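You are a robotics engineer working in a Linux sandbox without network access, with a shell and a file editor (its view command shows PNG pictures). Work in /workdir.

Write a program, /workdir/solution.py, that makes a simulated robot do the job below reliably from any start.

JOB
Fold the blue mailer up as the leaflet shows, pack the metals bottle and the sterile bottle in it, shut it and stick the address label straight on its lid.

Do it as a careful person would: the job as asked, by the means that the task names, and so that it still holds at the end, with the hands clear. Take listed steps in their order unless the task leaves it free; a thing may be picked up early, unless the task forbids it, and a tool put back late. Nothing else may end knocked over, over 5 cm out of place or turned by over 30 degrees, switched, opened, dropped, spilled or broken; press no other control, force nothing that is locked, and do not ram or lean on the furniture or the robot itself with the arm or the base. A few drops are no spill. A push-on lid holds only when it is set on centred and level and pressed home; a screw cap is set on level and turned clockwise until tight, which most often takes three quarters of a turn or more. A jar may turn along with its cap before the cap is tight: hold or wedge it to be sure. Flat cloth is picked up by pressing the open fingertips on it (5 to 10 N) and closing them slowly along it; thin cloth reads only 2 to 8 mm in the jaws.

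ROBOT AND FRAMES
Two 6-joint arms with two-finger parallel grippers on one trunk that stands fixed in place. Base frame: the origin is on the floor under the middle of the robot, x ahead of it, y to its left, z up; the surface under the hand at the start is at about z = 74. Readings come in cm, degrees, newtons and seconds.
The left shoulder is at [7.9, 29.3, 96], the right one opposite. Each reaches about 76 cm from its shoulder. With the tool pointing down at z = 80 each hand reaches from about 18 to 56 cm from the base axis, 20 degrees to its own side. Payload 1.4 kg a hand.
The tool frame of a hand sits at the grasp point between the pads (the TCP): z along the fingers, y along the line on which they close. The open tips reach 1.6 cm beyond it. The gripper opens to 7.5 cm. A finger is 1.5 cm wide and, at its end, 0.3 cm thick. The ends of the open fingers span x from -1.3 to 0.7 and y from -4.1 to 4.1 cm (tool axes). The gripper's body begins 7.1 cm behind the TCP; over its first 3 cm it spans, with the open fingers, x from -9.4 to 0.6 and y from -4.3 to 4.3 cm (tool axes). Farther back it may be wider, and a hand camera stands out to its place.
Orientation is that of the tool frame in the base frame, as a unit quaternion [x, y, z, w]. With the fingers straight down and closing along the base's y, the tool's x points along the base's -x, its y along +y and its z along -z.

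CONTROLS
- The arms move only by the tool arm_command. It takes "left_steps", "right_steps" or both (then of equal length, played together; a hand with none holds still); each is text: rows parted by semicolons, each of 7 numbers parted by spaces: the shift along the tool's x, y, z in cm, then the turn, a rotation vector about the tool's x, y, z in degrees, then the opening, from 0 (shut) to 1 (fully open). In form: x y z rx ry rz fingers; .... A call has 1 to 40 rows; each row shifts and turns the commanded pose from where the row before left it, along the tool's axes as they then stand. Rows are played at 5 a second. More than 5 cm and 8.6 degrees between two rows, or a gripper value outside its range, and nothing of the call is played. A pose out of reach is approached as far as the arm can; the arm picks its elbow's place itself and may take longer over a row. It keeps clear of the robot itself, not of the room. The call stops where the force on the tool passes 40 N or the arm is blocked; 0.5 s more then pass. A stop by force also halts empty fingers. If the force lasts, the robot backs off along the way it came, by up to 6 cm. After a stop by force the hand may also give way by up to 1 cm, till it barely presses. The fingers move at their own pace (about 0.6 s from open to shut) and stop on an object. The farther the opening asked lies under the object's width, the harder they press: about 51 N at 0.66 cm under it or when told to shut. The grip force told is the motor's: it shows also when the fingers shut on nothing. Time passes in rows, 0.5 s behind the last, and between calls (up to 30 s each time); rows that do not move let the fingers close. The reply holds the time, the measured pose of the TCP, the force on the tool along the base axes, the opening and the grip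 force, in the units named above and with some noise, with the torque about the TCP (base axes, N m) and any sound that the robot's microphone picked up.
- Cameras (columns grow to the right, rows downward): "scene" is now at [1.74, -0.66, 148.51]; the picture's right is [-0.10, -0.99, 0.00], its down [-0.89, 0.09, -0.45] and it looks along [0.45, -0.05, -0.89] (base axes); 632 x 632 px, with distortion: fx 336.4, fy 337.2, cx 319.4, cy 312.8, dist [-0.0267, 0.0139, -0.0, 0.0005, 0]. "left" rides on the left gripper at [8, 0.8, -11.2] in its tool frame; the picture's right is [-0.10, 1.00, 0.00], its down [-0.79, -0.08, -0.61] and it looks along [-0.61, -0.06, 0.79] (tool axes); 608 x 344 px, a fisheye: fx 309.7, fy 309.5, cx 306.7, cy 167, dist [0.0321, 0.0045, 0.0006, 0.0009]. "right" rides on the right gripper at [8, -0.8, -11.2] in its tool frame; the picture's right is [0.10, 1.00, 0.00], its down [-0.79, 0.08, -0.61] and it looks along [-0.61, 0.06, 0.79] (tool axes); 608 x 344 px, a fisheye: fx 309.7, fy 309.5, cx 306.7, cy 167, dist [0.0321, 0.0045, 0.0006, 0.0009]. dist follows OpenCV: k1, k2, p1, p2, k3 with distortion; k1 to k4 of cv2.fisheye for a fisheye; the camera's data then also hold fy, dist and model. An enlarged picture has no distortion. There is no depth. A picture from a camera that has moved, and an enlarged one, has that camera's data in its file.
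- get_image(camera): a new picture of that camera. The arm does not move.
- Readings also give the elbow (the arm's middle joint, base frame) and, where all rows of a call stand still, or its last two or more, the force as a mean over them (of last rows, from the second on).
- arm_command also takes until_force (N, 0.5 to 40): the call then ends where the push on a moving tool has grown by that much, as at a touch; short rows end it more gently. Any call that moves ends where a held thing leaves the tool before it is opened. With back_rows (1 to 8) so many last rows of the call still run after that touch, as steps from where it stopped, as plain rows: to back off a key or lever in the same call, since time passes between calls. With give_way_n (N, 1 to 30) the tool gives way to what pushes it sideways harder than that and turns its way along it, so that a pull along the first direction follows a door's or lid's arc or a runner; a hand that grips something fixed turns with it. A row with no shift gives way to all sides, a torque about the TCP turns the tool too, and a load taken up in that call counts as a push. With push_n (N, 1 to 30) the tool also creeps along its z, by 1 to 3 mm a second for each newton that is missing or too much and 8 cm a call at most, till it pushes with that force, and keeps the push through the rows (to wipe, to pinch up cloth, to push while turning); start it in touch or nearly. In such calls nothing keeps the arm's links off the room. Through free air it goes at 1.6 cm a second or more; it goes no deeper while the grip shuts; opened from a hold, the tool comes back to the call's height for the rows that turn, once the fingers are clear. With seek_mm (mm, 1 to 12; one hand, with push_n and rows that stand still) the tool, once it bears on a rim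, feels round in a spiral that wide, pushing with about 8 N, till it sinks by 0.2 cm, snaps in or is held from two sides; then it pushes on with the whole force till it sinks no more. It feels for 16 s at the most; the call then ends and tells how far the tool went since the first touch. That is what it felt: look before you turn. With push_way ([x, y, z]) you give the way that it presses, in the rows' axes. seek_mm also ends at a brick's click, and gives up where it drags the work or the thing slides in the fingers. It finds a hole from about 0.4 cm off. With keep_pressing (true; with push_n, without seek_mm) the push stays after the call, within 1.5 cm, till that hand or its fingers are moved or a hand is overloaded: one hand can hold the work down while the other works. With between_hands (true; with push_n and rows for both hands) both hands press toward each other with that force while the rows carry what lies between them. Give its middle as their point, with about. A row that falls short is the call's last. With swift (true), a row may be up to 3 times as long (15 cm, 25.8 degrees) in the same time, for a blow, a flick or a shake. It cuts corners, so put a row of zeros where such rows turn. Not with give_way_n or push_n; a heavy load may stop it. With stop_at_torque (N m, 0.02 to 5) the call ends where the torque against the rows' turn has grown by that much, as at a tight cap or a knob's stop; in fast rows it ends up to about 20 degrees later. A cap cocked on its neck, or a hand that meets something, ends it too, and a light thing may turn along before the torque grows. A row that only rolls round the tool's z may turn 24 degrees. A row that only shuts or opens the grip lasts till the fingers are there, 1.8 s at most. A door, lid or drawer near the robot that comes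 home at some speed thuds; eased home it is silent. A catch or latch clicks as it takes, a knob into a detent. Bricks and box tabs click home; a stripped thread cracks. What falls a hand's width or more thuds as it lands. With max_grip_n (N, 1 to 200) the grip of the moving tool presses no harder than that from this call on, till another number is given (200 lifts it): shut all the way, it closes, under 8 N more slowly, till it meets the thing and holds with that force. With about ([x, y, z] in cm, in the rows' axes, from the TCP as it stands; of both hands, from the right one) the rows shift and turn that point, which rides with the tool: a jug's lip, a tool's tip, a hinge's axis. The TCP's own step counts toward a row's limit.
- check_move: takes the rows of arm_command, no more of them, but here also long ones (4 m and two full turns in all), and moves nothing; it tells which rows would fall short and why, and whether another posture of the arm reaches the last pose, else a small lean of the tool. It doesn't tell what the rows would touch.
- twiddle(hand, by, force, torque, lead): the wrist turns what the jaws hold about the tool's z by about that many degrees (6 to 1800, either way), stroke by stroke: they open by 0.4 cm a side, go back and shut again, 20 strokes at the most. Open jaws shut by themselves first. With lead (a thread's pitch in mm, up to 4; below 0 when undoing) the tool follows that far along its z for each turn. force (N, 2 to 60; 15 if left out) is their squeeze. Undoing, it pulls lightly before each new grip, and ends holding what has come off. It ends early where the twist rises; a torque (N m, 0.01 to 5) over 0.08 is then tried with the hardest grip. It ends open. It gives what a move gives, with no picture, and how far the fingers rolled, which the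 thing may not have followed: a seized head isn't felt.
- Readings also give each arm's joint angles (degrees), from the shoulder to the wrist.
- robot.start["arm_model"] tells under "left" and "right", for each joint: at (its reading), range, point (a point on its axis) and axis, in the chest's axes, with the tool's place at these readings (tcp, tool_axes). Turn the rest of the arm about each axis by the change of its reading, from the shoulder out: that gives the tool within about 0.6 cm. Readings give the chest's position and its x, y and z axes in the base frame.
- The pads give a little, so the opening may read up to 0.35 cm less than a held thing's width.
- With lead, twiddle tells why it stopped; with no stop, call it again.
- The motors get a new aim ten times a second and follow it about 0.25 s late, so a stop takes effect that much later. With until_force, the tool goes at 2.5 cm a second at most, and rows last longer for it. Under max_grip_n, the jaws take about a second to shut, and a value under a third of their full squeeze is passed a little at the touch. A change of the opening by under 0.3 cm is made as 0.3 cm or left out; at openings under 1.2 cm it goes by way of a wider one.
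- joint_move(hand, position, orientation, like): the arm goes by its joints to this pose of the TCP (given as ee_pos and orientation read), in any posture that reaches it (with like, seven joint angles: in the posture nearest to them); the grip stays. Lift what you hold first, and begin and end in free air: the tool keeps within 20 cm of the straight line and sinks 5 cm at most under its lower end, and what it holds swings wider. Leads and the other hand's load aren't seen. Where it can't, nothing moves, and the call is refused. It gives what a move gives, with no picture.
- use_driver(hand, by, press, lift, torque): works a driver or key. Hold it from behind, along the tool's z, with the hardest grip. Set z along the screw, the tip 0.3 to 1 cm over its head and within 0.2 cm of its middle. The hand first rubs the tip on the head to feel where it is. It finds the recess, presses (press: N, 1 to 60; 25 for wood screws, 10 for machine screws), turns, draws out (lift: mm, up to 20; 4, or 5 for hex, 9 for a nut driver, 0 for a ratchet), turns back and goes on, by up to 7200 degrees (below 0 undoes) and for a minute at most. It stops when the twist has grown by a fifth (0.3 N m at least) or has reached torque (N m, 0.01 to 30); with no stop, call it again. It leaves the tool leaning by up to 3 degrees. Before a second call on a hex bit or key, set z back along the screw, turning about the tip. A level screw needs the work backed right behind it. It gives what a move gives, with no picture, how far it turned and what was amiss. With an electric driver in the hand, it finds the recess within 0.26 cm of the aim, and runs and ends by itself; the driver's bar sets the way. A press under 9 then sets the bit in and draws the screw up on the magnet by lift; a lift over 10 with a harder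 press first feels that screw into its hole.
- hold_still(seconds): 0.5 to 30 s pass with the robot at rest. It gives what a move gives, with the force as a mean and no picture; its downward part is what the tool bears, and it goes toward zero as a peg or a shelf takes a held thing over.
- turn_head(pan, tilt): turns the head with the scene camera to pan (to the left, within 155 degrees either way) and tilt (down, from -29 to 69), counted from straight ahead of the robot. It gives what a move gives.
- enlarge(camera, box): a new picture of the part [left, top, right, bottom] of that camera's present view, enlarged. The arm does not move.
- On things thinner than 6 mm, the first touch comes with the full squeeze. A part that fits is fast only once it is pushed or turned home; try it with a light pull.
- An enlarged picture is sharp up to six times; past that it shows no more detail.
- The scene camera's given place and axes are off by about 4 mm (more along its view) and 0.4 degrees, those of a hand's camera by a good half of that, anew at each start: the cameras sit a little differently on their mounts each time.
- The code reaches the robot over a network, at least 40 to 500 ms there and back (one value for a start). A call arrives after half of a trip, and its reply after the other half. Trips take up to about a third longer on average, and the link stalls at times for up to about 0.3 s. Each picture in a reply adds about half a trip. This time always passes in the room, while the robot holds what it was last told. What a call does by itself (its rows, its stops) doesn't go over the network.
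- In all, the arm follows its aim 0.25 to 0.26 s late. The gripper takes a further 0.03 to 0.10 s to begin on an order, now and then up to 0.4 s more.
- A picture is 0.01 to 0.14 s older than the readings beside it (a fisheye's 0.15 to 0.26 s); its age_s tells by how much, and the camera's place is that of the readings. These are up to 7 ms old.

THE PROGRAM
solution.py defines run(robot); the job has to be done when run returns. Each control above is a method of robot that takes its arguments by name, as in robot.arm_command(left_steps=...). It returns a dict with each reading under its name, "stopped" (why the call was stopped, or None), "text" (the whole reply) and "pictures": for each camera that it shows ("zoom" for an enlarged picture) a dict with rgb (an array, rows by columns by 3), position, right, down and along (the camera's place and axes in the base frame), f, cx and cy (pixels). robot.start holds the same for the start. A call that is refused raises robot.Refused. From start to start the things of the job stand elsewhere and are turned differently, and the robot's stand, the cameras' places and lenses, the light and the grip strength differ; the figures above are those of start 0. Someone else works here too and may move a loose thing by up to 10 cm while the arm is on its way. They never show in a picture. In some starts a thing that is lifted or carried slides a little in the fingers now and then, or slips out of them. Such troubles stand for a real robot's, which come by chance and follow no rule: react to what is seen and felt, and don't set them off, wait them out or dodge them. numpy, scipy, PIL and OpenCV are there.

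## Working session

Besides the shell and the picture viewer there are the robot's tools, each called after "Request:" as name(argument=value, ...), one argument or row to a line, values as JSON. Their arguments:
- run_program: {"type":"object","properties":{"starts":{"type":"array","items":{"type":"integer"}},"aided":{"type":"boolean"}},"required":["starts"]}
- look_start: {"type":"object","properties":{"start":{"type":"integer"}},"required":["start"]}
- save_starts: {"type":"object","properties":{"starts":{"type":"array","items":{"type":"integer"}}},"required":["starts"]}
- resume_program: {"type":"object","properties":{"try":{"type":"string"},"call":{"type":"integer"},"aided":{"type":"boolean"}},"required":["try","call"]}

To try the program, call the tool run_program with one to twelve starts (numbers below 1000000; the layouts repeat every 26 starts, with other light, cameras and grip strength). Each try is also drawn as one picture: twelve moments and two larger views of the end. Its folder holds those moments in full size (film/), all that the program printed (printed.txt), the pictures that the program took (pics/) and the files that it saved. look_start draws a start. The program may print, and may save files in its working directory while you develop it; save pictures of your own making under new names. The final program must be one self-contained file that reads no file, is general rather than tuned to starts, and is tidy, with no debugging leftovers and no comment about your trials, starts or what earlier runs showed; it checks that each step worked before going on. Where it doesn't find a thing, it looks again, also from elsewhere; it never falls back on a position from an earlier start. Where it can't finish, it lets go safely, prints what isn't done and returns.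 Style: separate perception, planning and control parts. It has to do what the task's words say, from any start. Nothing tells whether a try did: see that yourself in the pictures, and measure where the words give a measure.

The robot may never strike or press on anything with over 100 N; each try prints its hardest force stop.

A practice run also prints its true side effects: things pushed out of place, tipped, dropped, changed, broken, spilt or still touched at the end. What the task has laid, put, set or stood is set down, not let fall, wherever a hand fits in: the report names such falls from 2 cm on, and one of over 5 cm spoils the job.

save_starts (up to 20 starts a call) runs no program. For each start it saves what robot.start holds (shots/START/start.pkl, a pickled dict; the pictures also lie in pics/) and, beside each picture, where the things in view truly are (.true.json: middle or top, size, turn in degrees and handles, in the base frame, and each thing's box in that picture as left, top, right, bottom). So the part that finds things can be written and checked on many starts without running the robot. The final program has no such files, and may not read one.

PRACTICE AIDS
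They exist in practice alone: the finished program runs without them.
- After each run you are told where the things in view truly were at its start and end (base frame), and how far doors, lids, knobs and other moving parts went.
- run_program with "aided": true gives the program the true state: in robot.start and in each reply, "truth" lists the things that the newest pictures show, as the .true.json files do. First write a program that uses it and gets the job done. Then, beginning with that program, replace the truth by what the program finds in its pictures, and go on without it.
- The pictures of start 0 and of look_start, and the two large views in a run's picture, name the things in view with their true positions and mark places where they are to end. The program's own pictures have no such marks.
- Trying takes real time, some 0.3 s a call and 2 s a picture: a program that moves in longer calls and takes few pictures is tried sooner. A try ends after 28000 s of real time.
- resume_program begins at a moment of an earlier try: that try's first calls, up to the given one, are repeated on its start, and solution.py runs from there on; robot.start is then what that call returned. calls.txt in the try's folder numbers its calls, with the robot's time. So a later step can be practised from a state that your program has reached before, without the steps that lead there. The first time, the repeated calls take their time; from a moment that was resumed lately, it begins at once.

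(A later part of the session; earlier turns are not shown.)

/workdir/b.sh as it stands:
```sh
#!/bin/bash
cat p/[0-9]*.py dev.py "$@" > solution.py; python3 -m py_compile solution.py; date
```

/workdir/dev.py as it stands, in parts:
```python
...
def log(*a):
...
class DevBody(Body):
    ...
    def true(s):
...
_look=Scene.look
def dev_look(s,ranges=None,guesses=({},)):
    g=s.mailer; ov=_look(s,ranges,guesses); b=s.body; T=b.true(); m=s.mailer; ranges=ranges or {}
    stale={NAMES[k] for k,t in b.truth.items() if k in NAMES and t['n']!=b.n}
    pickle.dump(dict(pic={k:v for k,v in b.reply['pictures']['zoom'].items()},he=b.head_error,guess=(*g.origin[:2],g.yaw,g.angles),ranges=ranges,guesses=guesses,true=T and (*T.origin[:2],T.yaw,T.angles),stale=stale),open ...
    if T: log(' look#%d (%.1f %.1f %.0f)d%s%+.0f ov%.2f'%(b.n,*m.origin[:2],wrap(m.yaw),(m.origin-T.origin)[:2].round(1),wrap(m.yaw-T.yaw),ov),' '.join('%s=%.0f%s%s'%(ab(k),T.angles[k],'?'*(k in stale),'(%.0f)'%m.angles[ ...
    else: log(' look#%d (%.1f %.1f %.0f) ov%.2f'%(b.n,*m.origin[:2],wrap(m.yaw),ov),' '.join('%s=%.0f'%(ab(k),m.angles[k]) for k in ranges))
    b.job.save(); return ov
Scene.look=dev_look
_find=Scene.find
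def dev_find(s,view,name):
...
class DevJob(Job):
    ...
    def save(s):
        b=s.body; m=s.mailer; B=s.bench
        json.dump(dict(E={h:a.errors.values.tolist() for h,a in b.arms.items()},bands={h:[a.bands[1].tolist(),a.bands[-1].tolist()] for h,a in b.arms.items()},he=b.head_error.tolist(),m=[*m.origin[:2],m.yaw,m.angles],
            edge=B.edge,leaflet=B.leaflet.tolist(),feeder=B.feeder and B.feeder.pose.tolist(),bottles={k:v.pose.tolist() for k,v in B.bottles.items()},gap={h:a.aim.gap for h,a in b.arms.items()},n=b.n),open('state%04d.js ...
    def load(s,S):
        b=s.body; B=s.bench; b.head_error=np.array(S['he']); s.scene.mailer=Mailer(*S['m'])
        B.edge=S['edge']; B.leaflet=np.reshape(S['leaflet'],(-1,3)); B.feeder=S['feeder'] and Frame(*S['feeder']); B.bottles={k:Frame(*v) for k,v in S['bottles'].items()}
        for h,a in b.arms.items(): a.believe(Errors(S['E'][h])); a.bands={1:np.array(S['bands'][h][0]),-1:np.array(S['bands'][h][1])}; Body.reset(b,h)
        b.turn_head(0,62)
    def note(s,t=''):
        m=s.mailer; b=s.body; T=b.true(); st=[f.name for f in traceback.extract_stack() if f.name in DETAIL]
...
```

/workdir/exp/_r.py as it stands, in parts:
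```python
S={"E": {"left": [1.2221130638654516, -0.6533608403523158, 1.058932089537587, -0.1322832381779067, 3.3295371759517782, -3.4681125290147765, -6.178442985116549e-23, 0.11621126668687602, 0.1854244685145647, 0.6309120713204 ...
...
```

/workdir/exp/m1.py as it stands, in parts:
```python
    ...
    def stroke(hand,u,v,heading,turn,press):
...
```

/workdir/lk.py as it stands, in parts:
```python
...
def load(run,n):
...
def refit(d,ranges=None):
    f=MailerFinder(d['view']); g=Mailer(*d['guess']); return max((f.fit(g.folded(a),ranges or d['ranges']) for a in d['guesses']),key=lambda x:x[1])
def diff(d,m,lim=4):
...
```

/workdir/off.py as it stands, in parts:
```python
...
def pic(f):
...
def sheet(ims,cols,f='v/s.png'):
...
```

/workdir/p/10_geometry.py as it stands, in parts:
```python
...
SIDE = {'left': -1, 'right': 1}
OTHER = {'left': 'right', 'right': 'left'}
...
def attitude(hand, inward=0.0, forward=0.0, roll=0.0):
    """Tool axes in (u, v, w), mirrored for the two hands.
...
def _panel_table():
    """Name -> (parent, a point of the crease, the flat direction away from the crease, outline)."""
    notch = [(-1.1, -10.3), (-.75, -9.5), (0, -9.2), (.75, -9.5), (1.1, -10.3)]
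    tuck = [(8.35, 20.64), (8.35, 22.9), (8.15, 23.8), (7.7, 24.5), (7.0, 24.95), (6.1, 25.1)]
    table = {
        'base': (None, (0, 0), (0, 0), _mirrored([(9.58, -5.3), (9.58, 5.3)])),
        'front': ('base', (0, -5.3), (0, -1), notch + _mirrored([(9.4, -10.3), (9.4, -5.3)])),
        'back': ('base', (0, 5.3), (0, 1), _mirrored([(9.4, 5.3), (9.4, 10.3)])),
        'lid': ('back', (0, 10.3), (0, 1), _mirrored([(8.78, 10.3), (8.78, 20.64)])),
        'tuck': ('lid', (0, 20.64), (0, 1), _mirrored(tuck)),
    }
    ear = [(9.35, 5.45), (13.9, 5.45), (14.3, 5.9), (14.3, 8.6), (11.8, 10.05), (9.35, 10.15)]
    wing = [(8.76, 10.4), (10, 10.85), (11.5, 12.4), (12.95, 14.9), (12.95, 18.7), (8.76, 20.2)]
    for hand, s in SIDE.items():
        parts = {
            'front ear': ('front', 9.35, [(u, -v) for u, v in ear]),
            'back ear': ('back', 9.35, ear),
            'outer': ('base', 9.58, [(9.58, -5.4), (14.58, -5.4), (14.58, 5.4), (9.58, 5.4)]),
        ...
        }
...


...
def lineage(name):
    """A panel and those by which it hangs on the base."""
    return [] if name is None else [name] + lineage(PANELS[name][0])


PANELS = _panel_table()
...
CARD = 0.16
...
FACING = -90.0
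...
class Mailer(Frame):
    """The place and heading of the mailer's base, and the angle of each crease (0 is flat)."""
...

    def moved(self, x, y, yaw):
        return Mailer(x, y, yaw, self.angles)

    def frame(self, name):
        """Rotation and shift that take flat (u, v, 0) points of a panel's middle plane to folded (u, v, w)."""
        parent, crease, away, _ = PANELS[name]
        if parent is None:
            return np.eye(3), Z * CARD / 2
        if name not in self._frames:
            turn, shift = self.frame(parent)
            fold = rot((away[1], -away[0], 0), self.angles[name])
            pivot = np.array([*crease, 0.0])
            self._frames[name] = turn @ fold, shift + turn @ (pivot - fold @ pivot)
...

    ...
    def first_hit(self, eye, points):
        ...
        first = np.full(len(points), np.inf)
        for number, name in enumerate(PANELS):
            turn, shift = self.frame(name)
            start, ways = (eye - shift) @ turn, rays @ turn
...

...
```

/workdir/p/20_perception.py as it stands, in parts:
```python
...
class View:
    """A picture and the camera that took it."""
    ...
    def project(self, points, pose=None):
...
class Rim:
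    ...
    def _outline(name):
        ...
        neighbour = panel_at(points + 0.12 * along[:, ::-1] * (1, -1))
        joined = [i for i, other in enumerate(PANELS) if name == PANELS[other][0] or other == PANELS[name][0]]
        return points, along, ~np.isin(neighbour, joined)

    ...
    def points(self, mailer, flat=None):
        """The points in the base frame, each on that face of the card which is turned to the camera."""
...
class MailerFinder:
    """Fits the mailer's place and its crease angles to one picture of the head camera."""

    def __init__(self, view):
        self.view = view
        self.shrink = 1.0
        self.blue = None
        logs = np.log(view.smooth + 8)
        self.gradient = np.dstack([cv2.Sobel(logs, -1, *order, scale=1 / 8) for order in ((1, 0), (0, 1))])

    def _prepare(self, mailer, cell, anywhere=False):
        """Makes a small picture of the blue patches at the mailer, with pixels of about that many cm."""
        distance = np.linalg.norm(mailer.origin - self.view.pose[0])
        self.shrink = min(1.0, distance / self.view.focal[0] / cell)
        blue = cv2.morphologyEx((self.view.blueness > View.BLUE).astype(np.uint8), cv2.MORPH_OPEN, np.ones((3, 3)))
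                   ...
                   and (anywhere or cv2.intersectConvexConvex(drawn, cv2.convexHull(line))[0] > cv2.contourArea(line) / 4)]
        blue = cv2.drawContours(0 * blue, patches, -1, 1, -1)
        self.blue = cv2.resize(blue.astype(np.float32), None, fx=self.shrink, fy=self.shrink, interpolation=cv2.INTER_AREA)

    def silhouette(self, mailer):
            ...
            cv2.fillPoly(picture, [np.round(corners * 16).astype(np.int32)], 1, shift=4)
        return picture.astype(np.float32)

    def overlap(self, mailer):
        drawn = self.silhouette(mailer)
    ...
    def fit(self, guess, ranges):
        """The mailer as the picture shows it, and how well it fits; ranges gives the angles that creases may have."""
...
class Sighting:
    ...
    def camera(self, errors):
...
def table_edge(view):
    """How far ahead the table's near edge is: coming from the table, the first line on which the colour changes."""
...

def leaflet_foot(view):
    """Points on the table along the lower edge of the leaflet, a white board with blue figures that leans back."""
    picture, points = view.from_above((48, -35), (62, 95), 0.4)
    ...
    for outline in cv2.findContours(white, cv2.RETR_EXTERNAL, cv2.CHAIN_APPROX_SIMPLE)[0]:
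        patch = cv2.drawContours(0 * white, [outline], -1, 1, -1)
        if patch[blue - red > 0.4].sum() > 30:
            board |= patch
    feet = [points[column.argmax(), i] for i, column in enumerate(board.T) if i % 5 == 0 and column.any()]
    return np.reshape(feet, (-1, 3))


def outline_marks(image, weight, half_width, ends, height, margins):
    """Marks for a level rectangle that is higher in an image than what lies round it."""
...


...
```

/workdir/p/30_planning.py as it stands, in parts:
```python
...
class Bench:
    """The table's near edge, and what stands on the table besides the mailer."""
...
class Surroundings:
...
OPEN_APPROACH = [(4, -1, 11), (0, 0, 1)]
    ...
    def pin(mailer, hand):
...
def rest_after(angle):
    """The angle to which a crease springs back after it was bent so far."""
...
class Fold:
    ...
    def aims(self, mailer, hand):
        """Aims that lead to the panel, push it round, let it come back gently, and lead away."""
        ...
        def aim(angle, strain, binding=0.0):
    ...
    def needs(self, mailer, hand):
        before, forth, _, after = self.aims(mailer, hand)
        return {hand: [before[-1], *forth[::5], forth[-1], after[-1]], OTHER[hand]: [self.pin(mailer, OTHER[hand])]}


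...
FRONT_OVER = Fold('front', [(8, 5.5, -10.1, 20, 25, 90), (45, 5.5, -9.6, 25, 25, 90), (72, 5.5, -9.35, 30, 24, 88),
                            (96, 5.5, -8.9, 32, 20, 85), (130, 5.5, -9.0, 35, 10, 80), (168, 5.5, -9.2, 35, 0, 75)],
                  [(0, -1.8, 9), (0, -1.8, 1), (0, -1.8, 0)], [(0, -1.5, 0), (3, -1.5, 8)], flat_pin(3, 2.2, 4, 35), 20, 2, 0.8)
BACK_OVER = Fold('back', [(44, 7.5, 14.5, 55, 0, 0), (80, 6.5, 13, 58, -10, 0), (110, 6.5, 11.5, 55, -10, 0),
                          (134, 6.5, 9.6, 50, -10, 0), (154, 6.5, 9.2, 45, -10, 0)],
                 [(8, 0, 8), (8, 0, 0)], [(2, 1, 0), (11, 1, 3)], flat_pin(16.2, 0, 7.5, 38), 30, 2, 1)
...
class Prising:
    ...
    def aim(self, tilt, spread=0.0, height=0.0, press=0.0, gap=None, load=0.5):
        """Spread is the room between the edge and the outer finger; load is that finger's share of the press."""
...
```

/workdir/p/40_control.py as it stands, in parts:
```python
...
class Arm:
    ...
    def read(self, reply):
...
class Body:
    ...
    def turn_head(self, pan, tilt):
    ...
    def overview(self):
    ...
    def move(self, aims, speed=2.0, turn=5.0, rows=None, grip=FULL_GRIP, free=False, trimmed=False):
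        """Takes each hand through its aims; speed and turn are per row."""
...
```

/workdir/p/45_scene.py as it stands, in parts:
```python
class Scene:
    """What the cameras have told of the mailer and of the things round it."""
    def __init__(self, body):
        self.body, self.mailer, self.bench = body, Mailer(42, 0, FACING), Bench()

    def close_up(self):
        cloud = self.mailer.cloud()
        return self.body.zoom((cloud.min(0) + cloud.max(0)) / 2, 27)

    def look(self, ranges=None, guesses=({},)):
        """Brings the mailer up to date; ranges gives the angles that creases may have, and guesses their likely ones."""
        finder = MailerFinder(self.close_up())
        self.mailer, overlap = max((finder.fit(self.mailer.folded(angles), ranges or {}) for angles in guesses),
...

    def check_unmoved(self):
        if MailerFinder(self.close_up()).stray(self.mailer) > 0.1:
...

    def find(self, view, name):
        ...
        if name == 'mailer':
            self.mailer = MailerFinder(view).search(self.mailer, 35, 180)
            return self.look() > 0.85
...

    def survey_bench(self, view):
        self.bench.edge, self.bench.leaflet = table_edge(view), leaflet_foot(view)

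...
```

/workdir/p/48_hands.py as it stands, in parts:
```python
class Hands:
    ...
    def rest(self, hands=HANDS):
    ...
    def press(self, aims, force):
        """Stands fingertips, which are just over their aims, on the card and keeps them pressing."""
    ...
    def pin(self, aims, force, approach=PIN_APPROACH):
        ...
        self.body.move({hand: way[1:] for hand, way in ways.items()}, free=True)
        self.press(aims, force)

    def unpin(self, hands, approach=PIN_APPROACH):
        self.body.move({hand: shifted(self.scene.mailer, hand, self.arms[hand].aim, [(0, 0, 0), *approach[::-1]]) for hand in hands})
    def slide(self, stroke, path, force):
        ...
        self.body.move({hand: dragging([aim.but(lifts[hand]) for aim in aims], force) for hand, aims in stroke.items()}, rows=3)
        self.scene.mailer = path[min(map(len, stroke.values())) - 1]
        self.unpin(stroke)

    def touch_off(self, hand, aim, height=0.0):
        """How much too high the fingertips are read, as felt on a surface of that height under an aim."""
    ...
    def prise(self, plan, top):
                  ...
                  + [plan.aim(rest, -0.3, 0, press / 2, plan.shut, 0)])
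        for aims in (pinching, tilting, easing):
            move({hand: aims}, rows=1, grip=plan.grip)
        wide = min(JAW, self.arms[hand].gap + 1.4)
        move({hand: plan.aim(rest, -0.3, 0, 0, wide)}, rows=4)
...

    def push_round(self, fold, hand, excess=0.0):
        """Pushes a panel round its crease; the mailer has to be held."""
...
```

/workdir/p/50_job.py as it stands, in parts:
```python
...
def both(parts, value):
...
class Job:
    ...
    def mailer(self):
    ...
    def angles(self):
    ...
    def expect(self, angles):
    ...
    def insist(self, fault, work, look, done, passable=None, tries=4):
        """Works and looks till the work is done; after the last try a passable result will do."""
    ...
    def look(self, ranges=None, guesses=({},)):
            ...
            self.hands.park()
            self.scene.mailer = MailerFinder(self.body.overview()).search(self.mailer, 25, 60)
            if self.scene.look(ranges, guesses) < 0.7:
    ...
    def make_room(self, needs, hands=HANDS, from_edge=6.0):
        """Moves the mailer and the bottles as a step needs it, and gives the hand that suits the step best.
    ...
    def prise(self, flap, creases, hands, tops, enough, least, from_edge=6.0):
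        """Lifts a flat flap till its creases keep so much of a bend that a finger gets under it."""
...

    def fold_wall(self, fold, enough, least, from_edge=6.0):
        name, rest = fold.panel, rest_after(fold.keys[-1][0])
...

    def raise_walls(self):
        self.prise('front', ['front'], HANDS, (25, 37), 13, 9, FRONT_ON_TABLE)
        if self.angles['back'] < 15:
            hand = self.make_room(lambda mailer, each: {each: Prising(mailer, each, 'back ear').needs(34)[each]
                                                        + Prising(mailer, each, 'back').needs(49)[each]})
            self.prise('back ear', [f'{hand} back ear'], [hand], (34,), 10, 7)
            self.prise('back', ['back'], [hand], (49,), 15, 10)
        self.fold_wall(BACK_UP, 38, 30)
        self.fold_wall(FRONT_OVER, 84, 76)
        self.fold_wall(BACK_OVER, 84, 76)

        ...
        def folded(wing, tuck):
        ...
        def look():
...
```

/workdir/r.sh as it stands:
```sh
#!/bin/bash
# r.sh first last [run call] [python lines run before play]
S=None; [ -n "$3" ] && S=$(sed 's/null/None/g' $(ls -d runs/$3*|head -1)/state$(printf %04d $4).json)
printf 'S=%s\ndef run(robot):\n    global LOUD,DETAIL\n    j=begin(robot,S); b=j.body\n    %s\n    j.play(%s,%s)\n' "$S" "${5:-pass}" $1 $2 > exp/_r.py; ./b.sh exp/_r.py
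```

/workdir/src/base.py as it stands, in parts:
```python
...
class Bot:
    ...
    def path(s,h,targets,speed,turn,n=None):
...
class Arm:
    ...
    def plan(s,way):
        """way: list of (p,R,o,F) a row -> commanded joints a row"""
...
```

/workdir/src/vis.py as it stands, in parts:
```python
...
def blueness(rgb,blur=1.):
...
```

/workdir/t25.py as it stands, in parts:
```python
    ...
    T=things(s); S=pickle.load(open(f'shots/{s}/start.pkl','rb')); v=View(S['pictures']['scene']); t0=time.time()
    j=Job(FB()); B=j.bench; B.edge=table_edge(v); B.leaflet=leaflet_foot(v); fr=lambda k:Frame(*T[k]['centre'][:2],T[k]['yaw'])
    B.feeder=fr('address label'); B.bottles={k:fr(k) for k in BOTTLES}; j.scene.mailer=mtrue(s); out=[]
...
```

View /workdir/v/s.png

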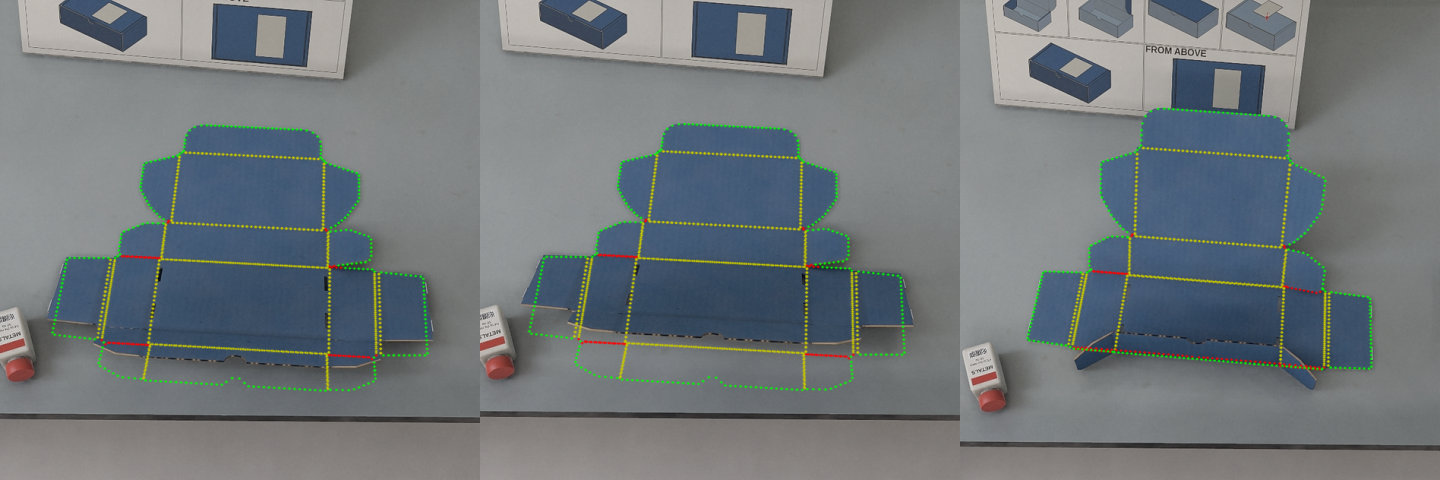

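```bash
cd /workdir && python3 - <<'E'
s=open('/workdir/p/10_geometry.py').read()
s=s.replace('''    """Name -> (parent, a point of the crease, the flat direction away from the crease, outline)."""
''','''    """Name -> (parent, a point of the crease, the flat direction away from the crease, outline).

    The base and the back wall have no parent: the blank rests on the crease between them, and may tip about it.
    """
''')
s=s.replace("'base': (None, (0, 0), (0, 0), ","'base': (None, (0, 5.3), (0, -1), ").replace("'back': ('base', (0, 5.3)","'back': (None, (0, 5.3)")
s=s.replace('''        parent, crease, away, _ = PANELS[name]
        if parent is None:
            return np.eye(3), Z * CARD / 2
        if name not in self._frames:
            turn, shift = self.frame(parent)
''','''        if name not in self._frames:
            parent, crease, away, _ = PANELS[name]
            turn, shift = self.frame(parent) if parent else (np.eye(3), Z * CARD / 2)
''')
s=s.replace('''    def moved(self, x, y, yaw):
        return Mailer(x, y, yaw, self.angles)
''','''    def moved(self, x, y, yaw):
        return Mailer(x, y, yaw, self.angles)

    def resting_on(self, name):
        """The mailer tipped so that its base, or else its back wall, lies on the table."""
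        bend = self.angles['base'] + self.angles['back']
        return self.folded({'base': bend, 'back': bend} | {name: 0.0})
''')
s=s.replace('"""A panel and those by which it hangs on the base."""','"""A panel and those on which it hangs."""')
open('/workdir/p/10_geometry.py','w').write(s)
s=open('/workdir/p/20_perception.py').read()
s=s.replace('''if name == PANELS[other][0] or other == PANELS[name][0]]''','''
                  if name == PANELS[other][0] or other == PANELS[name][0] or {name, other} == {'base', 'back'}]''').replace('enumerate(PANELS) \n','enumerate(PANELS)\n')
open('/workdir/p/20_perception.py','w').write(s)
s=open('/workdir/p/45_scene.py').read()
old=s[s.index('        finder = MailerFinder(self.close_up())'):s.index('    def check_unmoved')]
new='''        finder, guesses = MailerFinder(self.close_up()), [self.mailer.folded(angles) for angles in guesses]
        if 5 < self.mailer.angles['base'] + self.mailer.angles['back'] < 35:
            guesses = [guess.resting_on(name) for guess in guesses for name in ('base', 'back')]
        self.mailer, overlap = max((finder.fit(guess, ranges or {}) for guess in guesses), key=lambda fit: fit[1])
        return overlap

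'''
s=s.replace(old,new)
open('/workdir/p/45_scene.py','w').write(s)
s=open('/workdir/p/48_hands.py').read()
s=s.replace('''        self.press(aims, force)
''','''        self.press(aims, force)
        self.scene.mailer = self.scene.mailer.resting_on('base')
''')
s=s.replace("self.scene.mailer = path[min(map(len, stroke.values())) - 1]","self.scene.mailer = path[min(map(len, stroke.values())) - 1].resting_on('base')")
s=s.replace('''        for aims in (pinching, tilting, easing):
            move({hand: aims}, rows=1, grip=plan.grip)
''','''        move({hand: pinching}, rows=1, grip=plan.grip)
        with contextlib.suppress(Stopped):
            move({hand: tilting}, rows=1, grip=plan.grip)
        move({hand: easing}, rows=1, grip=plan.grip)
''')
open('/workdir/p/48_hands.py','w').write(s)
s=open('/workdir/p/30_planning.py').read()
s=s.replace('''        before, forth, _, after = self.aims(mailer, hand)
        return''','''        before, forth, _, after = self.aims(mailer.resting_on('base'), hand)
        return''')
open('/workdir/p/30_planning.py','w').write(s)
s=open('/workdir/p/50_job.py').read()
s=s.replace("self.prise('back', ['back'], [hand], (49,), 15, 10)","self.prise('back', ['back', 'base'], [hand], (49,), 14, 10)")
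s=s.replace("if self.angles['back'] < 15:","if self.angles['back'] + self.angles['base'] < 14:")
s=s.replace("[hand], (34,), 10, 7)","[hand], (36, 42), 9, 6)")
old=s[s.index("    def fold_wall("):s.index("    def raise_walls")]
new='''    def fold_wall(self, fold, enough, least, ear_angle=None):
        """Pushes the front or the back wall round; past upright its ears meet the side flaps and bend outward."""
        name, ears = fold.panel, [f'{fold.panel} ear']

        def work():
            hand = self.make_room(fold.needs)
            other, excess = OTHER[hand], 0.0
            if name == 'front' and self.angles[name] < 30:
                excess = self.hands.touch_off(hand, self.mailer.aim((SIDE[hand] * 5.5, -2, 0), attitude(hand, *fold.keys[0][3:]), 0), CARD)
                self.hands.rest([hand])
            self.hands.pin({other: fold.pin(self.mailer, other)}, fold.force, OPEN_APPROACH)
            self.hands.push_round(fold, hand, excess)
            self.expect({name: max(rest_after(fold.keys[-1][0]), self.angles[name])} | (both(ears, ear_angle) if ear_angle else {}))
            self.hands.rest([hand])
            self.hands.unpin([other], OPEN_APPROACH)

        ranges = {name: (0, 110)} | both(ears, (-60, 30)) | ({'lid': (-18, 30)} | both(['wing'], (-18, 42)) if name == 'back' else {})
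        self.insist(f'the {name} wall does not stay up', work, lambda: self.look(ranges),
                    lambda: self.angles[name] >= enough, lambda: self.angles[name] >= least)

'''
s=s.replace(old,new).replace("self.fold_wall(FRONT_OVER, 84, 76)","self.fold_wall(FRONT_OVER, 83, 76, -36)").replace("self.fold_wall(BACK_OVER, 84, 76)","self.fold_wall(BACK_OVER, 83, 76, -25)")
open('/workdir/p/50_job.py','w').write(s)
s=open('/workdir/dev.py').read()
s=s.replace("g=s.mailer; ov=_look(s,ranges,guesses); b=s.body; T=b.true(); m=s.mailer;","g=s.mailer; ov=_look(s,ranges,guesses); b=s.body; T=b.true(); m=s.mailer; T=T and (T.resting_on('back') if m.angles['base']>3 else T);")
open('/workdir/dev.py','w').write(s)
E
cat > t27.py <<'E'
exec(open('lk.py').read().split("if __name__")[0])
for n in (209,219):
    d=load('085',n); m,ov=refit(d,{'back':(0,36),'base':(0,36)}); print(round(ov,2),m.angles['base'],diff(d,m))
for n in (310,343,368):
    d=load('085',n); d['guesses']=[{'right wing':19}|both(['front ear'],-36)]; t=time.time(); m,ov=refit(d,{'front':(0,110)}|both(['front ear'],(-60,30))); print(round(ov,2),diff(d,m,1.5),time.time()-t)
E
python3 t27.py; ./r.sh 3 9 083_start0 139 ""; 
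```

```text
0.97 17.040961906127514 base=0(17) back=16?(0)
0.97 27.614910295721472 base=0(28) back=27?(0)
0.91 lid=-0?(-3) LFE=-36(-35) RBE=17(19) RW=19(17) 1.0155506134033203
0.91 front=96?(100) lid=-0?(-2) RW=19(16) 1.0419981479644775
0.91 front=83?(81) lid=-0?(-3) RBE=18(19) RW=19(17) 0.9922611713409424
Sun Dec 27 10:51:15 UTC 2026
```

```bash
cd /workdir && python3 - <<'E'
s=open('/workdir/p/20_perception.py').read()
s=s.replace('''    """Fits the mailer's place and its crease angles to one picture of the head camera."""

    def __init__(self, view):
        self.view = view
        self.shrink = 1.0
        self.blue = None
''','''    """Fits the mailer's place and its crease angles to one picture of the head camera.

    Other blue is given as the points on the table's plane that it covers in the picture; these count for nothing.
    """

    def __init__(self, view, other_blue):
        self.view = view
        self.shrink = 1.0
        self.blue = self.counted = None
        self.clear = np.ones(view.blueness.shape, np.uint8)
        for pixel in view.project(other_blue, view.given).astype(int).tolist():
            cv2.circle(self.clear, pixel, int(view.focal[0] / 180) + 1, 0, -1)
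''')
s=s.replace('''        blue = cv2.drawContours(0 * blue, patches, -1, 1, -1)
        self.blue = cv2.resize(blue.astype(np.float32), None, fx=self.shrink, fy=self.shrink, interpolation=cv2.INTER_AREA)
''','''        self.blue, self.counted = (cv2.resize(mask.astype(np.float32), None, fx=self.shrink, fy=self.shrink, interpolation=cv2.INTER_AREA)
                                   for mask in (cv2.drawContours(0 * blue, patches, -1, 1, -1) * self.clear, self.clear))
''')
s=s.replace('''        return picture.astype(np.float32)

    def overlap''','''        return picture * self.counted

    def overlap''')
old=s[s.index('def leaflet_foot'):s.index('def outline_marks')]
new=old.replace('def leaflet_foot(view):','def find_leaflet(view):').replace('''"""Points on the table along the lower edge of the leaflet, a white board with blue figures that leans back."""''','''"""Points on the table's plane along the foot of the leaflet, a white board that leans back, and behind its blue figures."""''').replace('''    return np.reshape(feet, (-1, 3))''','''    return np.reshape(feet, (-1, 3)), points[(board > 0) & (blue - red > 0.3)]''')
s=s.replace(old,new)
open('/workdir/p/20_perception.py','w').write(s)
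s=open('/workdir/p/45_scene.py').read()
s=s.replace("MailerFinder(self.close_up())","self.finder(self.close_up())").replace("MailerFinder(view)","self.finder(view)")
s=s.replace('''        self.body, self.mailer, self.bench = body, Mailer(42, 0, FACING), Bench()
''','''        self.body, self.mailer, self.bench = body, Mailer(42, 0, FACING), Bench()
        self.other_blue = np.zeros((0, 3))

    def finder(self, view):
        return MailerFinder(view, self.other_blue)
''')
s=s.replace("self.bench.edge, self.bench.leaflet = table_edge(view), leaflet_foot(view)","self.bench.edge = table_edge(view)\n        self.bench.leaflet, self.other_blue = find_leaflet(view)")
open('/workdir/p/45_scene.py','w').write(s)
s=open('/workdir/p/50_job.py').read()
s=s.replace("MailerFinder(self.body.overview())","self.scene.finder(self.body.overview())")
open('/workdir/p/50_job.py','w').write(s)
s=open('/workdir/dev.py').read()
s=s.replace("he=b.head_error,guess=","he=b.head_error,ob=s.other_blue,guess=").replace("        b.turn_head(0,62)\n","        v=b.turn_head(0,62); s.scene.other_blue=np.reshape(S['ob'],(-1,3)) if 'ob' in S else find_leaflet(View(b.head_picture))[1]\n").replace("edge=B.edge,leaflet=","edge=B.edge,ob=s.scene.other_blue.round(1).tolist(),leaflet=")
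s=s.replace('''_find=Scene.find''','''_stray=MailerFinder.stray
def dev_stray(s,m):
    r=_stray(s,m)
    if r>.03: log('  stray %.2f'%r)
    return r
MailerFinder.stray=dev_stray
_find=Scene.find''')
open('/workdir/dev.py','w').write(s)
E
sed -i "s/f=MailerFinder(d\['view'\])/f=MailerFinder(d['view'],d.get('ob',np.zeros((0,3))))/" lk.py; sed -i 's/leaflet_foot(v)/find_leaflet(v)[0]/' t25.py
ls runs/083_start0/pics | head -8; cat > t28.py <<'E'
exec(open('lk.py').read().split("if __name__")[0])
f=sorted(glob.glob('runs/083_start0/pics/*scene.png'))[1]; v=View(pic(f)); ft,ob=find_leaflet(v); print(f,len(ft),len(ob),ob.min(0),ob.max(0))
d=load('085',310); d['ob']=ob; d['guesses']=[{'right wing':19}|both(['front ear'],-36)]; m,ov=refit(d,{'front':(0,110)}|both(['front ear'],(-60,30))); print(round(ov,2),diff(d,m,1.5))
E
python3 t28.py;  ./r.sh 0 9
```

```text
000_left.json
000_left.png
000_right.json
000_right.png
000_scene.json
000_scene.png
005_scene.json
005_scene.png
runs/083_start0/pics/005_scene.png 39 569 [80.8 -1.4 74. ] [106.8  29.4  74. ]
0.91 lid=-0?(-3) LFE=-36(-35) RBE=17(19) RW=19(17)
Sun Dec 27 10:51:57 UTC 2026
```

```bash
cd /workdir && cat >> t28.py <<'E'
ims=[]
for r,k in (('083_start0',1),('083_start5',1)):
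    f=sorted(glob.glob(f'runs/{r}/pics/*scene.png'))[k]; v=View(pic(f)); ft,ob=find_leaflet(v); im=v.rgb[:,:,::-1].copy()
    for p in v.project(ob).astype(int): cv2.circle(im,tuple(p.tolist()),1,(0,0,255),-1)
    for p in v.project(ft).astype(int): cv2.circle(im,tuple(p.tolist()),2,(0,255,0),-1)
    ims.append(im[:480])
sheet(ims,2)
E
python3 t28.py
```

```text
runs/083_start0/pics/005_scene.png 39 569 [80.8 -1.4 74. ] [106.8  29.4  74. ]
0.91 lid=-0?(-3) LFE=-36(-35) RBE=17(19) RW=19(17)
```

View /workdir/v/s.png

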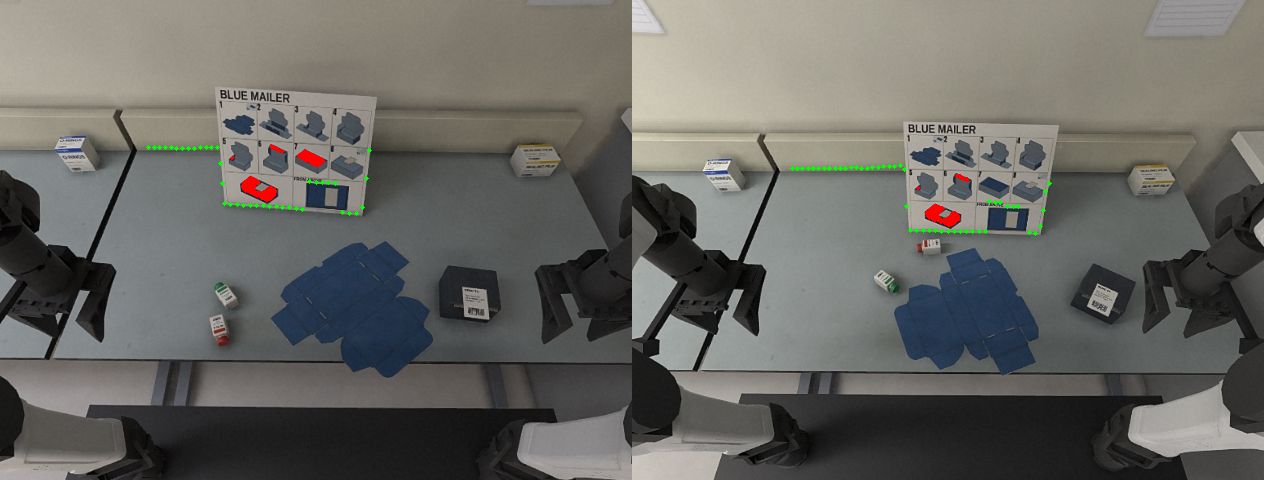

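```bash
cd /workdir && python3 - <<'E'
s=open('/workdir/p/20_perception.py').read()
s=s.replace('''        patch = cv2.drawContours(0 * white, [outline], -1, 1, -1)
''','''        patch = cv2.morphologyEx(cv2.drawContours(0 * white, [outline], -1, 1, -1), cv2.MORPH_CLOSE, np.ones((1, 41)))
''')
open('/workdir/p/20_perception.py','w').write(s)
E
python3 t28.py;  ./r.sh 0 9
```

```text
runs/083_start0/pics/005_scene.png 39 1029 [ 77.6 -12.2  74. ] [109.6  29.4  74. ]
0.96 lid=-0?(-3) LFE=-36(-35) RBE=17(19) RW=19(17)
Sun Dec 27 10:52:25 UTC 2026
```

Request:
run_program(
  starts=[20,4,7,9],
  aided=true,
)

```text
start 20: the program ran to its end; ended at 583 s after 263 calls; force stops 0; side effects: none; picture: runs/086_start20/film.png
truly, at the start (base frame, cm): blue mailer middle [37.1, 5.7, 74.1], turned -92.0 degrees; metals bottle middle [34.9, 36.2, 75.7], turned 122.0 degrees; blue mailer inside top [37.5, 5.6, 74.2], turned -92.0 degrees; sterile bottle middle [55.1, 32.0, 75.7], turned -4.0 degrees; address label middle [40.3, -43.4, 81.5], turned -75.0 degrees; blue mailer left inner wall middle [37.8, 23.2, 74.1], turned to 0.0 degrees (shut 90.0, open 0.0); blue mailer left wall top middle [37.7, 20.5, 74.1], turned to 0.0 degrees (shut 90.0, open 0.0); blue mailer right front ear middle [29.1, -5.7, 74.1], turned to -0.0 degrees (shut 90.0, open 0.0); blue mailer left front ear middle [29.9, 17.6, 74.1], turned to -0.0 degrees (shut 90.0, open 0.0); blue mailer left outer wall middle [37.6, 17.8, 74.1], turned to 0.0 degrees (shut 90.0, open 0.0); blue mailer right outer wall middle [36.7, -6.4, 74.1], turned to 0.0 degrees (shut 90.0, open 0.0); blue mailer right wall top middle [36.6, -9.2, 74.1], turned to 0.0 degrees (shut 90.0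, open 0.0); blue mailer right inner wall middle [36.5, -11.8, 74.1], turned to 0.0 degrees (shut 90.0, open 0.0); blue mailer left back ear middle [45.2, 17.0, 74.1], turned to 0.0 degrees (shut 90.0, open 0.0); blue mailer front wall middle [29.4, 5.9, 74.1], turned to 0.0 degrees (shut 90.0, open 0.0); blue mailer right back ear middle [44.3, -6.2, 74.1], turned to 0.0 degrees (shut 90.0, open 0.0)
truly, at the end (base frame, cm): blue mailer middle [45.0, 3.5, 74.1], turned -93.0 degrees; metals bottle middle [34.9, 36.2, 75.7], turned 122.0 degrees; blue mailer inside top [45.4, 3.5, 74.2], turned -93.0 degrees; sterile bottle middle [55.1, 32.0, 75.7], turned -4.0 degrees; address label middle [40.3, -43.4, 81.5], turned -75.0 degrees; blue mailer right front ear middle [37.8, -7.8, 76.0], turned to -0.0 degrees (shut 90.0, open 0.0); blue mailer left front ear middle [39.0, 15.4, 76.0], turned to 0.5 degrees (shut 90.0, open 0.0); blue mailer right inner wall middle [44.1, -14.0, 74.1], turned to -0.0 degrees (shut 90.0, open 0.0); blue mailer left inner wall middle [45.9, 21.0, 74.1], turned to 0.0 degrees (shut 90.0, open 0.0); blue mailer right wall top middle [44.3, -11.3, 74.1], turned to -0.0 degrees (shut 90.0, open 0.0); blue mailer left wall top middle [45.7, 18.3, 74.1], turned to 0.3 degrees (shut 90.0, open 0.0); blue mailer right outer wall middle [44.4, -8.6, 74.1], turned to 0.1 degrees (shut 90.0, open 0.0); blue mailer left outer wall middle [45.6, 15.6, 74.1], turned to 0.1 degrees (shut 90.0, open 0.0); label feeder middle [44.4, -42.3, 77.7], turned -75.0 degrees; blue mailer right back ear middle [51.3, -8.5, 75.8], turned to 0.0 degrees (shut 90.0, open 0.0); blue mailer left back ear middle [51.8, 14.6, 76.4], turned to 21.9 degrees (shut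 90.0, open 0.0)
truly, parts that move: blue mailer left inner wall turns from 90 (shut) to 0 (open) degrees: 0 at the start, 0 to 0.1 on the way, 0 at the end; blue mailer left wall top turns from 90 (shut) to 0 (open) degrees: 0 at the start, 0 to 1.3 on the way, 0.3 at the end; blue mailer right front ear turns from 90 (shut) to 0 (open) degrees: -0 at the start, -0 to -0 on the way, -0 at the end; blue mailer left front ear turns from 90 (shut) to 0 (open) degrees: -0 at the start, -0 to 1.4 on the way, 0.5 at the end; blue mailer left outer wall turns from 90 (shut) to 0 (open) degrees: 0 at the start, -3.4 to 2.5 on the way, 0.1 at the end; blue mailer right outer wall turns from 90 (shut) to 0 (open) degrees: 0 at the start, 0 to 0.8 on the way, 0.1 at the end; blue mailer right wall top turns from 90 (shut) to 0 (open) degrees: 0 at the start, 0 to 0 on the way, -0 at the end; blue mailer right inner wall turns from 90 (shut) to 0 (open) degrees: 0 at the start, 0 to 0 on the way, -0 at the end
GAVE UP 3 raising the front and back walls #263 the front wall does not stay up

start 4: the program ran to its end; ended at 1047 s after 491 calls; force stops 1, the hardest at 50 N; side effects: none; picture: runs/086_start4/film.png
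truly, at the start (base frame, cm): blue mailer middle [49.1, -1.5, 74.1], turned -63.0 degrees; metals bottle middle [40.4, 31.6, 75.7], turned -50.0 degrees; blue mailer inside top [49.5, -1.3, 74.2], turned -63.0 degrees; sterile bottle middle [60.6, 31.9, 75.7], turned -68.0 degrees; address label middle [36.5, -35.7, 81.5], turned -75.0 degrees; blue mailer left front ear middle [37.0, 5.4, 74.1], turned to -0.0 degrees (shut 90.0, open 0.0); blue mailer left inner wall middle [41.1, 14.1, 74.1], turned to 0.0 degrees (shut 90.0, open 0.0); blue mailer left wall top middle [42.3, 11.7, 74.1], turned to -0.0 degrees (shut 90.0, open 0.0); blue mailer left outer wall middle [43.6, 9.3, 74.1], turned to 0.0 degrees (shut 90.0, open 0.0); blue mailer left back ear middle [50.6, 12.4, 74.1], turned to 0.0 degrees (shut 90.0, open 0.0); blue mailer front wall middle [42.2, -5.0, 74.1], turned to 0.0 degrees (shut 90.0, open 0.0); blue mailer right front ear middle [47.6, -15.3, 74.1], turned to -0.0 degrees (shut 90.0, open 0.0); blue mailer back wall middle [56.1, 2.1, 74.1], turned to 0.0 degrees (shut 90.0, open 0.0); blue mailer left lid wing middle [58.2, 15.1, 74.1], turned to 0.0 degrees (shut 90.0, open 0.0); label feeder middle [40.6, -34.6, 77.7], turned -75.0 degrees; blue mailer right outer wall middle [54.6, -12.2, 74.1], turned to -0.0 degrees (shut 90.0, open 0.0)
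truly, at the end (base frame, cm): blue mailer middle [53.4, 9.4, 79.2], turned -10.0 degrees; metals bottle middle [34.0, 52.5, 75.7], turned -60.0 degrees; blue mailer inside top [53.4, 9.7, 78.8], turned -10.0 degrees; sterile bottle middle [45.3, 51.9, 75.7], turned -89.0 degrees; address label middle [36.5, -35.7, 81.5], turned -75.0 degrees; label feeder middle [40.6, -34.6, 77.7], turned -75.0 degrees; blue mailer left inner wall middle [44.5, 17.2, 81.1], turned to 65.0 degrees (shut 90.0, open 0.0); blue mailer left wall top middle [42.3, 15.8, 80.6], turned to 13.7 degrees (shut 90.0, open 0.0); blue mailer left lid wing middle [45.0, 23.0, 74.7], turned to 17.4 degrees (shut 90.0, open 0.0); blue mailer left front ear middle [44.1, 12.6, 83.3], turned to 82.9 degrees (shut 90.0, open 0.0); blue mailer left outer wall middle [43.1, 13.3, 79.8], turned to 62.8 degrees (shut 90.0, open 0.0); blue mailer left back ear middle [44.5, 14.9, 76.4], turned to 82.3 degrees (shut 90.0, open 0.0); blue mailer tuck flap middle [56.6, 28.3, 74.1], turned to -0.5 degrees (shut 90.0, open 0.0); blue mailer front wall middle [53.5, 10.1, 85.4], turned to 80.0 degrees (shut 90.0, open 0.0); blue mailer lid middle [55.3, 21.0, 74.1], turned to -0.2 degrees (shut 90.0, open 0.0)
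truly, parts that move: blue mailer left front ear turns from 90 (shut) to 0 (open) degrees: -0 at the start, -80.8 to 155.2 on the way, 82.9 at the end; blue mailer left inner wall turns from 90 (shut) to 0 (open) degrees: 0 at the start, -0.3 to 112.5 on the way, 65 at the end; blue mailer left wall top turns from 90 (shut) to 0 (open) degrees: -0 at the start, -1.2 to 32.5 on the way, 13.7 at the end; blue mailer left outer wall turns from 90 (shut) to 0 (open) degrees: 0 at the start, -5.1 to 109.8 on the way, 62.8 at the end; blue mailer left back ear turns from 90 (shut) to 0 (open) degrees: 0 at the start, -29.4 to 140.3 on the way, 82.3 at the end; blue mailer front wall turns from 90 (shut) to 0 (open) degrees: 0 at the start, 0 to 164.2 on the way, 80 at the end; blue mailer right front ear turns from 90 (shut) to 0 (open) degrees: -0 at the start, -80.8 to 159.3 on the way, 82 at the end; blue mailer back wall turns from 90 (shut) to 0 (open) degrees: 0 at the start, -0.1 to 154.1 on the way, 73 at the end
GAVE UP 5 rolling the side walls #491 the mailer does not look as it should

start 7: the program ran to its end; ended at 1487 s after 637 calls; force stops 2, the hardest at 44 N; side effects: none; picture: runs/086_start7/film.png
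truly, at the start (base frame, cm): blue mailer middle [38.0, 18.2, 74.1], turned -117.0 degrees; metals bottle middle [38.1, 41.3, 75.7], turned 1.0 degrees; blue mailer inside top [38.4, 18.0, 74.2], turned -117.0 degrees; sterile bottle middle [58.5, 34.8, 75.7], turned -59.0 degrees; address label middle [61.0, -19.4, 81.5], turned -125.0 degrees; blue mailer right inner wall middle [30.0, 2.6, 74.1], turned to 0.0 degrees (shut 90.0, open 0.0); blue mailer left front ear middle [36.5, 32.0, 74.1], turned to -0.0 degrees (shut 90.0, open 0.0); blue mailer right wall top middle [31.2, 5.0, 74.1], turned to 0.0 degrees (shut 90.0, open 0.0); blue mailer right outer wall middle [32.5, 7.4, 74.1], turned to 0.0 degrees (shut 90.0, open 0.0); blue mailer left wall top middle [44.8, 31.4, 74.1], turned to 0.0 degrees (shut 90.0, open 0.0); blue mailer right front ear middle [25.9, 11.3, 74.1], turned to -0.0 degrees (shut 90.0, open 0.0); blue mailer left inner wall middle [46.0, 33.8, 74.1], turned to 0.0 degrees (shut 90.0, open 0.0); blue mailer left outer wall middle [43.5, 28.9, 74.1], turned to 0.0 degrees (shut 90.0, open 0.0); blue mailer right back ear middle [39.5, 4.3, 74.1], turned to 0.0 degrees (shut 90.0, open 0.0); blue mailer front wall middle [31.1, 21.7, 74.1], turned to 0.0 degrees (shut 90.0, open 0.0); blue mailer left back ear middle [50.1, 25.0, 74.1], turned to 0.0 degrees (shut 90.0, open 0.0)
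truly, at the end (base frame, cm): blue mailer middle [51.2, 8.6, 74.9], turned -87.0 degrees; metals bottle middle [33.5, 51.4, 75.7], turned -60.0 degrees; blue mailer inside top [51.6, 8.6, 74.9], turned -87.0 degrees; sterile bottle middle [45.3, 51.4, 75.7], turned -90.0 degrees; address label middle [61.0, -19.4, 81.5], turned -125.0 degrees; blue mailer left inner wall middle [51.6, 20.0, 81.7], turned to 51.5 degrees (shut 90.0, open 0.0); blue mailer left wall top middle [51.2, 20.9, 79.3], turned to 4.6 degrees (shut 90.0, open 0.0); blue mailer left front ear middle [48.1, 17.8, 77.6], turned to 88.9 degrees (shut 90.0, open 0.0); blue mailer right front ear middle [49.1, -1.7, 77.6], turned to 68.2 degrees (shut 90.0, open 0.0); blue mailer left outer wall middle [50.9, 19.5, 77.0], turned to 58.5 degrees (shut 90.0, open 0.0); blue mailer right inner wall middle [52.3, -8.9, 74.9], turned to 0.1 degrees (shut 90.0, open 0.0); blue mailer right wall top middle [52.1, -6.2, 74.9], turned to -0.1 degrees (shut 90.0, open 0.0); blue mailer right outer wall middle [52.0, -3.5, 74.9], turned to 0.4 degrees (shut 90.0, open 0.0); blue mailer left back ear middle [57.0, 18.9, 77.1], turned to 74.0 degrees (shut 90.0, open 0.0); blue mailer front wall middle [46.5, 8.3, 78.1], turned to 91.9 degrees (shut 90.0, open 0.0); blue mailer right back ear middle [58.3, -1.0, 77.1], turned to 72.8 degrees (shut 90.0, open 0.0)
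truly, parts that move: blue mailer right inner wall turns from 90 (shut) to 0 (open) degrees: 0 at the start, -0.1 to 1.5 on the way, 0.1 at the end; blue mailer left front ear turns from 90 (shut) to 0 (open) degrees: -0 at the start, -75.1 to 155.1 on the way, 88.9 at the end; blue mailer right wall top turns from 90 (shut) to 0 (open) degrees: 0 at the start, -1.3 to 0 on the way, -0.1 at the end; blue mailer right outer wall turns from 90 (shut) to 0 (open) degrees: 0 at the start, -0.2 to 3.4 on the way, 0.4 at the end; blue mailer left wall top turns from 90 (shut) to 0 (open) degrees: 0 at the start, -1.9 to 13 on the way, 4.6 at the end; blue mailer right front ear turns from 90 (shut) to 0 (open) degrees: -0 at the start, -75.1 to 148.7 on the way, 68.2 at the end; blue mailer left inner wall turns from 90 (shut) to 0 (open) degrees: 0 at the start, -0.9 to 90.3 on the way, 51.5 at the end; blue mailer left outer wall turns from 90 (shut) to 0 (open) degrees: 0 at the start, -4.1 to 121.6 on the way, 58.5 at the end
GAVE UP 5 rolling the side walls #637 the left wall does not lock

start 9: the program ran to its end; ended at 775 s after 356 calls; force stops 3, the hardest at 40 N; side effects: none; picture: runs/086_start9/film.png
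truly, at the start (base frame, cm): blue mailer middle [49.9, -2.5, 74.1], turned 109.0 degrees; metals bottle middle [53.2, 35.5, 75.7], turned 3.0 degrees; blue mailer inside top [49.5, -2.7, 74.2], turned 109.0 degrees; sterile bottle middle [48.8, 25.1, 75.7], turned -111.0 degrees; address label middle [48.9, -29.6, 81.5], turned -120.0 degrees; blue mailer tuck flap middle [28.2, -9.8, 74.1], turned to -0.0 degrees (shut 90.0, open 0.0); blue mailer lid middle [35.2, -7.5, 74.1], turned to -0.0 degrees (shut 90.0, open 0.0); blue mailer left lid wing middle [38.4, -17.6, 74.1], turned to 0.0 degrees (shut 90.0, open 0.0); blue mailer back wall middle [42.5, -5.0, 74.1], turned to -0.0 degrees (shut 90.0, open 0.0); blue mailer right lid wing middle [31.6, 2.5, 74.1], turned to 0.0 degrees (shut 90.0, open 0.0); blue mailer left back ear middle [46.3, -16.0, 74.1], turned to 0.0 degrees (shut 90.0, open 0.0); blue mailer right back ear middle [38.9, 6.1, 74.1], turned to 0.0 degrees (shut 90.0, open 0.0); blue mailer left outer wall middle [53.7, -14.0, 74.1], turned to -0.0 degrees (shut 90.0, open 0.0); blue mailer left wall top middle [54.6, -16.6, 74.1], turned to 0.0 degrees (shut 90.0, open 0.0); blue mailer right outer wall middle [46.0, 8.9, 74.1], turned to 0.0 degrees (shut 90.0, open 0.0); blue mailer left inner wall middle [55.4, -19.2, 74.1], turned to 0.0 degrees (shut 90.0, open 0.0)
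truly, at the end (base frame, cm): blue mailer middle [43.8, 13.5, 74.1], turned -93.0 degrees; metals bottle middle [53.2, 35.5, 75.7], turned 3.0 degrees; blue mailer inside top [44.2, 13.5, 74.2], turned -93.0 degrees; sterile bottle middle [44.1, 51.6, 75.7], turned -90.0 degrees; address label middle [48.9, -29.6, 81.5], turned -120.0 degrees; blue mailer right inner wall middle [42.8, -4.0, 74.1], turned to -0.1 degrees (shut 90.0, open 0.0); blue mailer right front ear middle [35.6, 2.3, 74.8], turned to 0.1 degrees (shut 90.0, open 0.0); blue mailer left front ear middle [37.0, 25.5, 74.8], turned to 1.0 degrees (shut 90.0, open 0.0); blue mailer right wall top middle [43.0, -1.3, 74.1], turned to -0.1 degrees (shut 90.0, open 0.0); blue mailer left inner wall middle [44.8, 31.0, 74.2], turned to 0.2 degrees (shut 90.0, open 0.0); blue mailer left wall top middle [44.7, 28.3, 74.1], turned to 0.7 degrees (shut 90.0, open 0.0); blue mailer right outer wall middle [43.1, 1.4, 74.1], turned to 0.1 degrees (shut 90.0, open 0.0); blue mailer left outer wall middle [44.5, 25.6, 74.1], turned to 0.3 degrees (shut 90.0, open 0.0); blue mailer right back ear middle [50.0, 1.5, 75.8], turned to 0.5 degrees (shut 90.0, open 0.0); blue mailer left back ear middle [50.8, 24.6, 76.4], turned to 21.9 degrees (shut 90.0, open 0.0); blue mailer right lid wing middle [55.2, 2.4, 82.1], turned to 21.3 degrees (shut 90.0, open 0.0)
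truly, parts that move: blue mailer tuck flap turns from 90 (shut) to 0 (open) degrees: -0 at the start, -1.3 to 0.3 on the way, -1.3 at the end; blue mailer lid turns from 90 (shut) to 0 (open) degrees: -0 at the start, -5.6 to 6.7 on the way, 0.2 at the end; blue mailer left lid wing turns from 90 (shut) to 0 (open) degrees: 0 at the start, 0 to 0.7 on the way, 0.6 at the end; blue mailer back wall turns from 90 (shut) to 0 (open) degrees: -0 at the start, -0.3 to 96.9 on the way, 46.3 at the end; blue mailer right lid wing turns from 90 (shut) to 0 (open) degrees: 0 at the start, 0 to 45.8 on the way, 21.3 at the end; blue mailer left back ear turns from 90 (shut) to 0 (open) degrees: 0 at the start, 0 to 54.8 on the way, 21.9 at the end; blue mailer right back ear turns from 90 (shut) to 0 (open) degrees: 0 at the start, 0 to 0.6 on the way, 0.5 at the end; blue mailer left outer wall turns from 90 (shut) to 0 (open) degrees: -0 at the start, -0.6 to 4.5 on the way, 0.3 at the end
GAVE UP 3 raising the front and back walls #356 the front wall does not stay up
```

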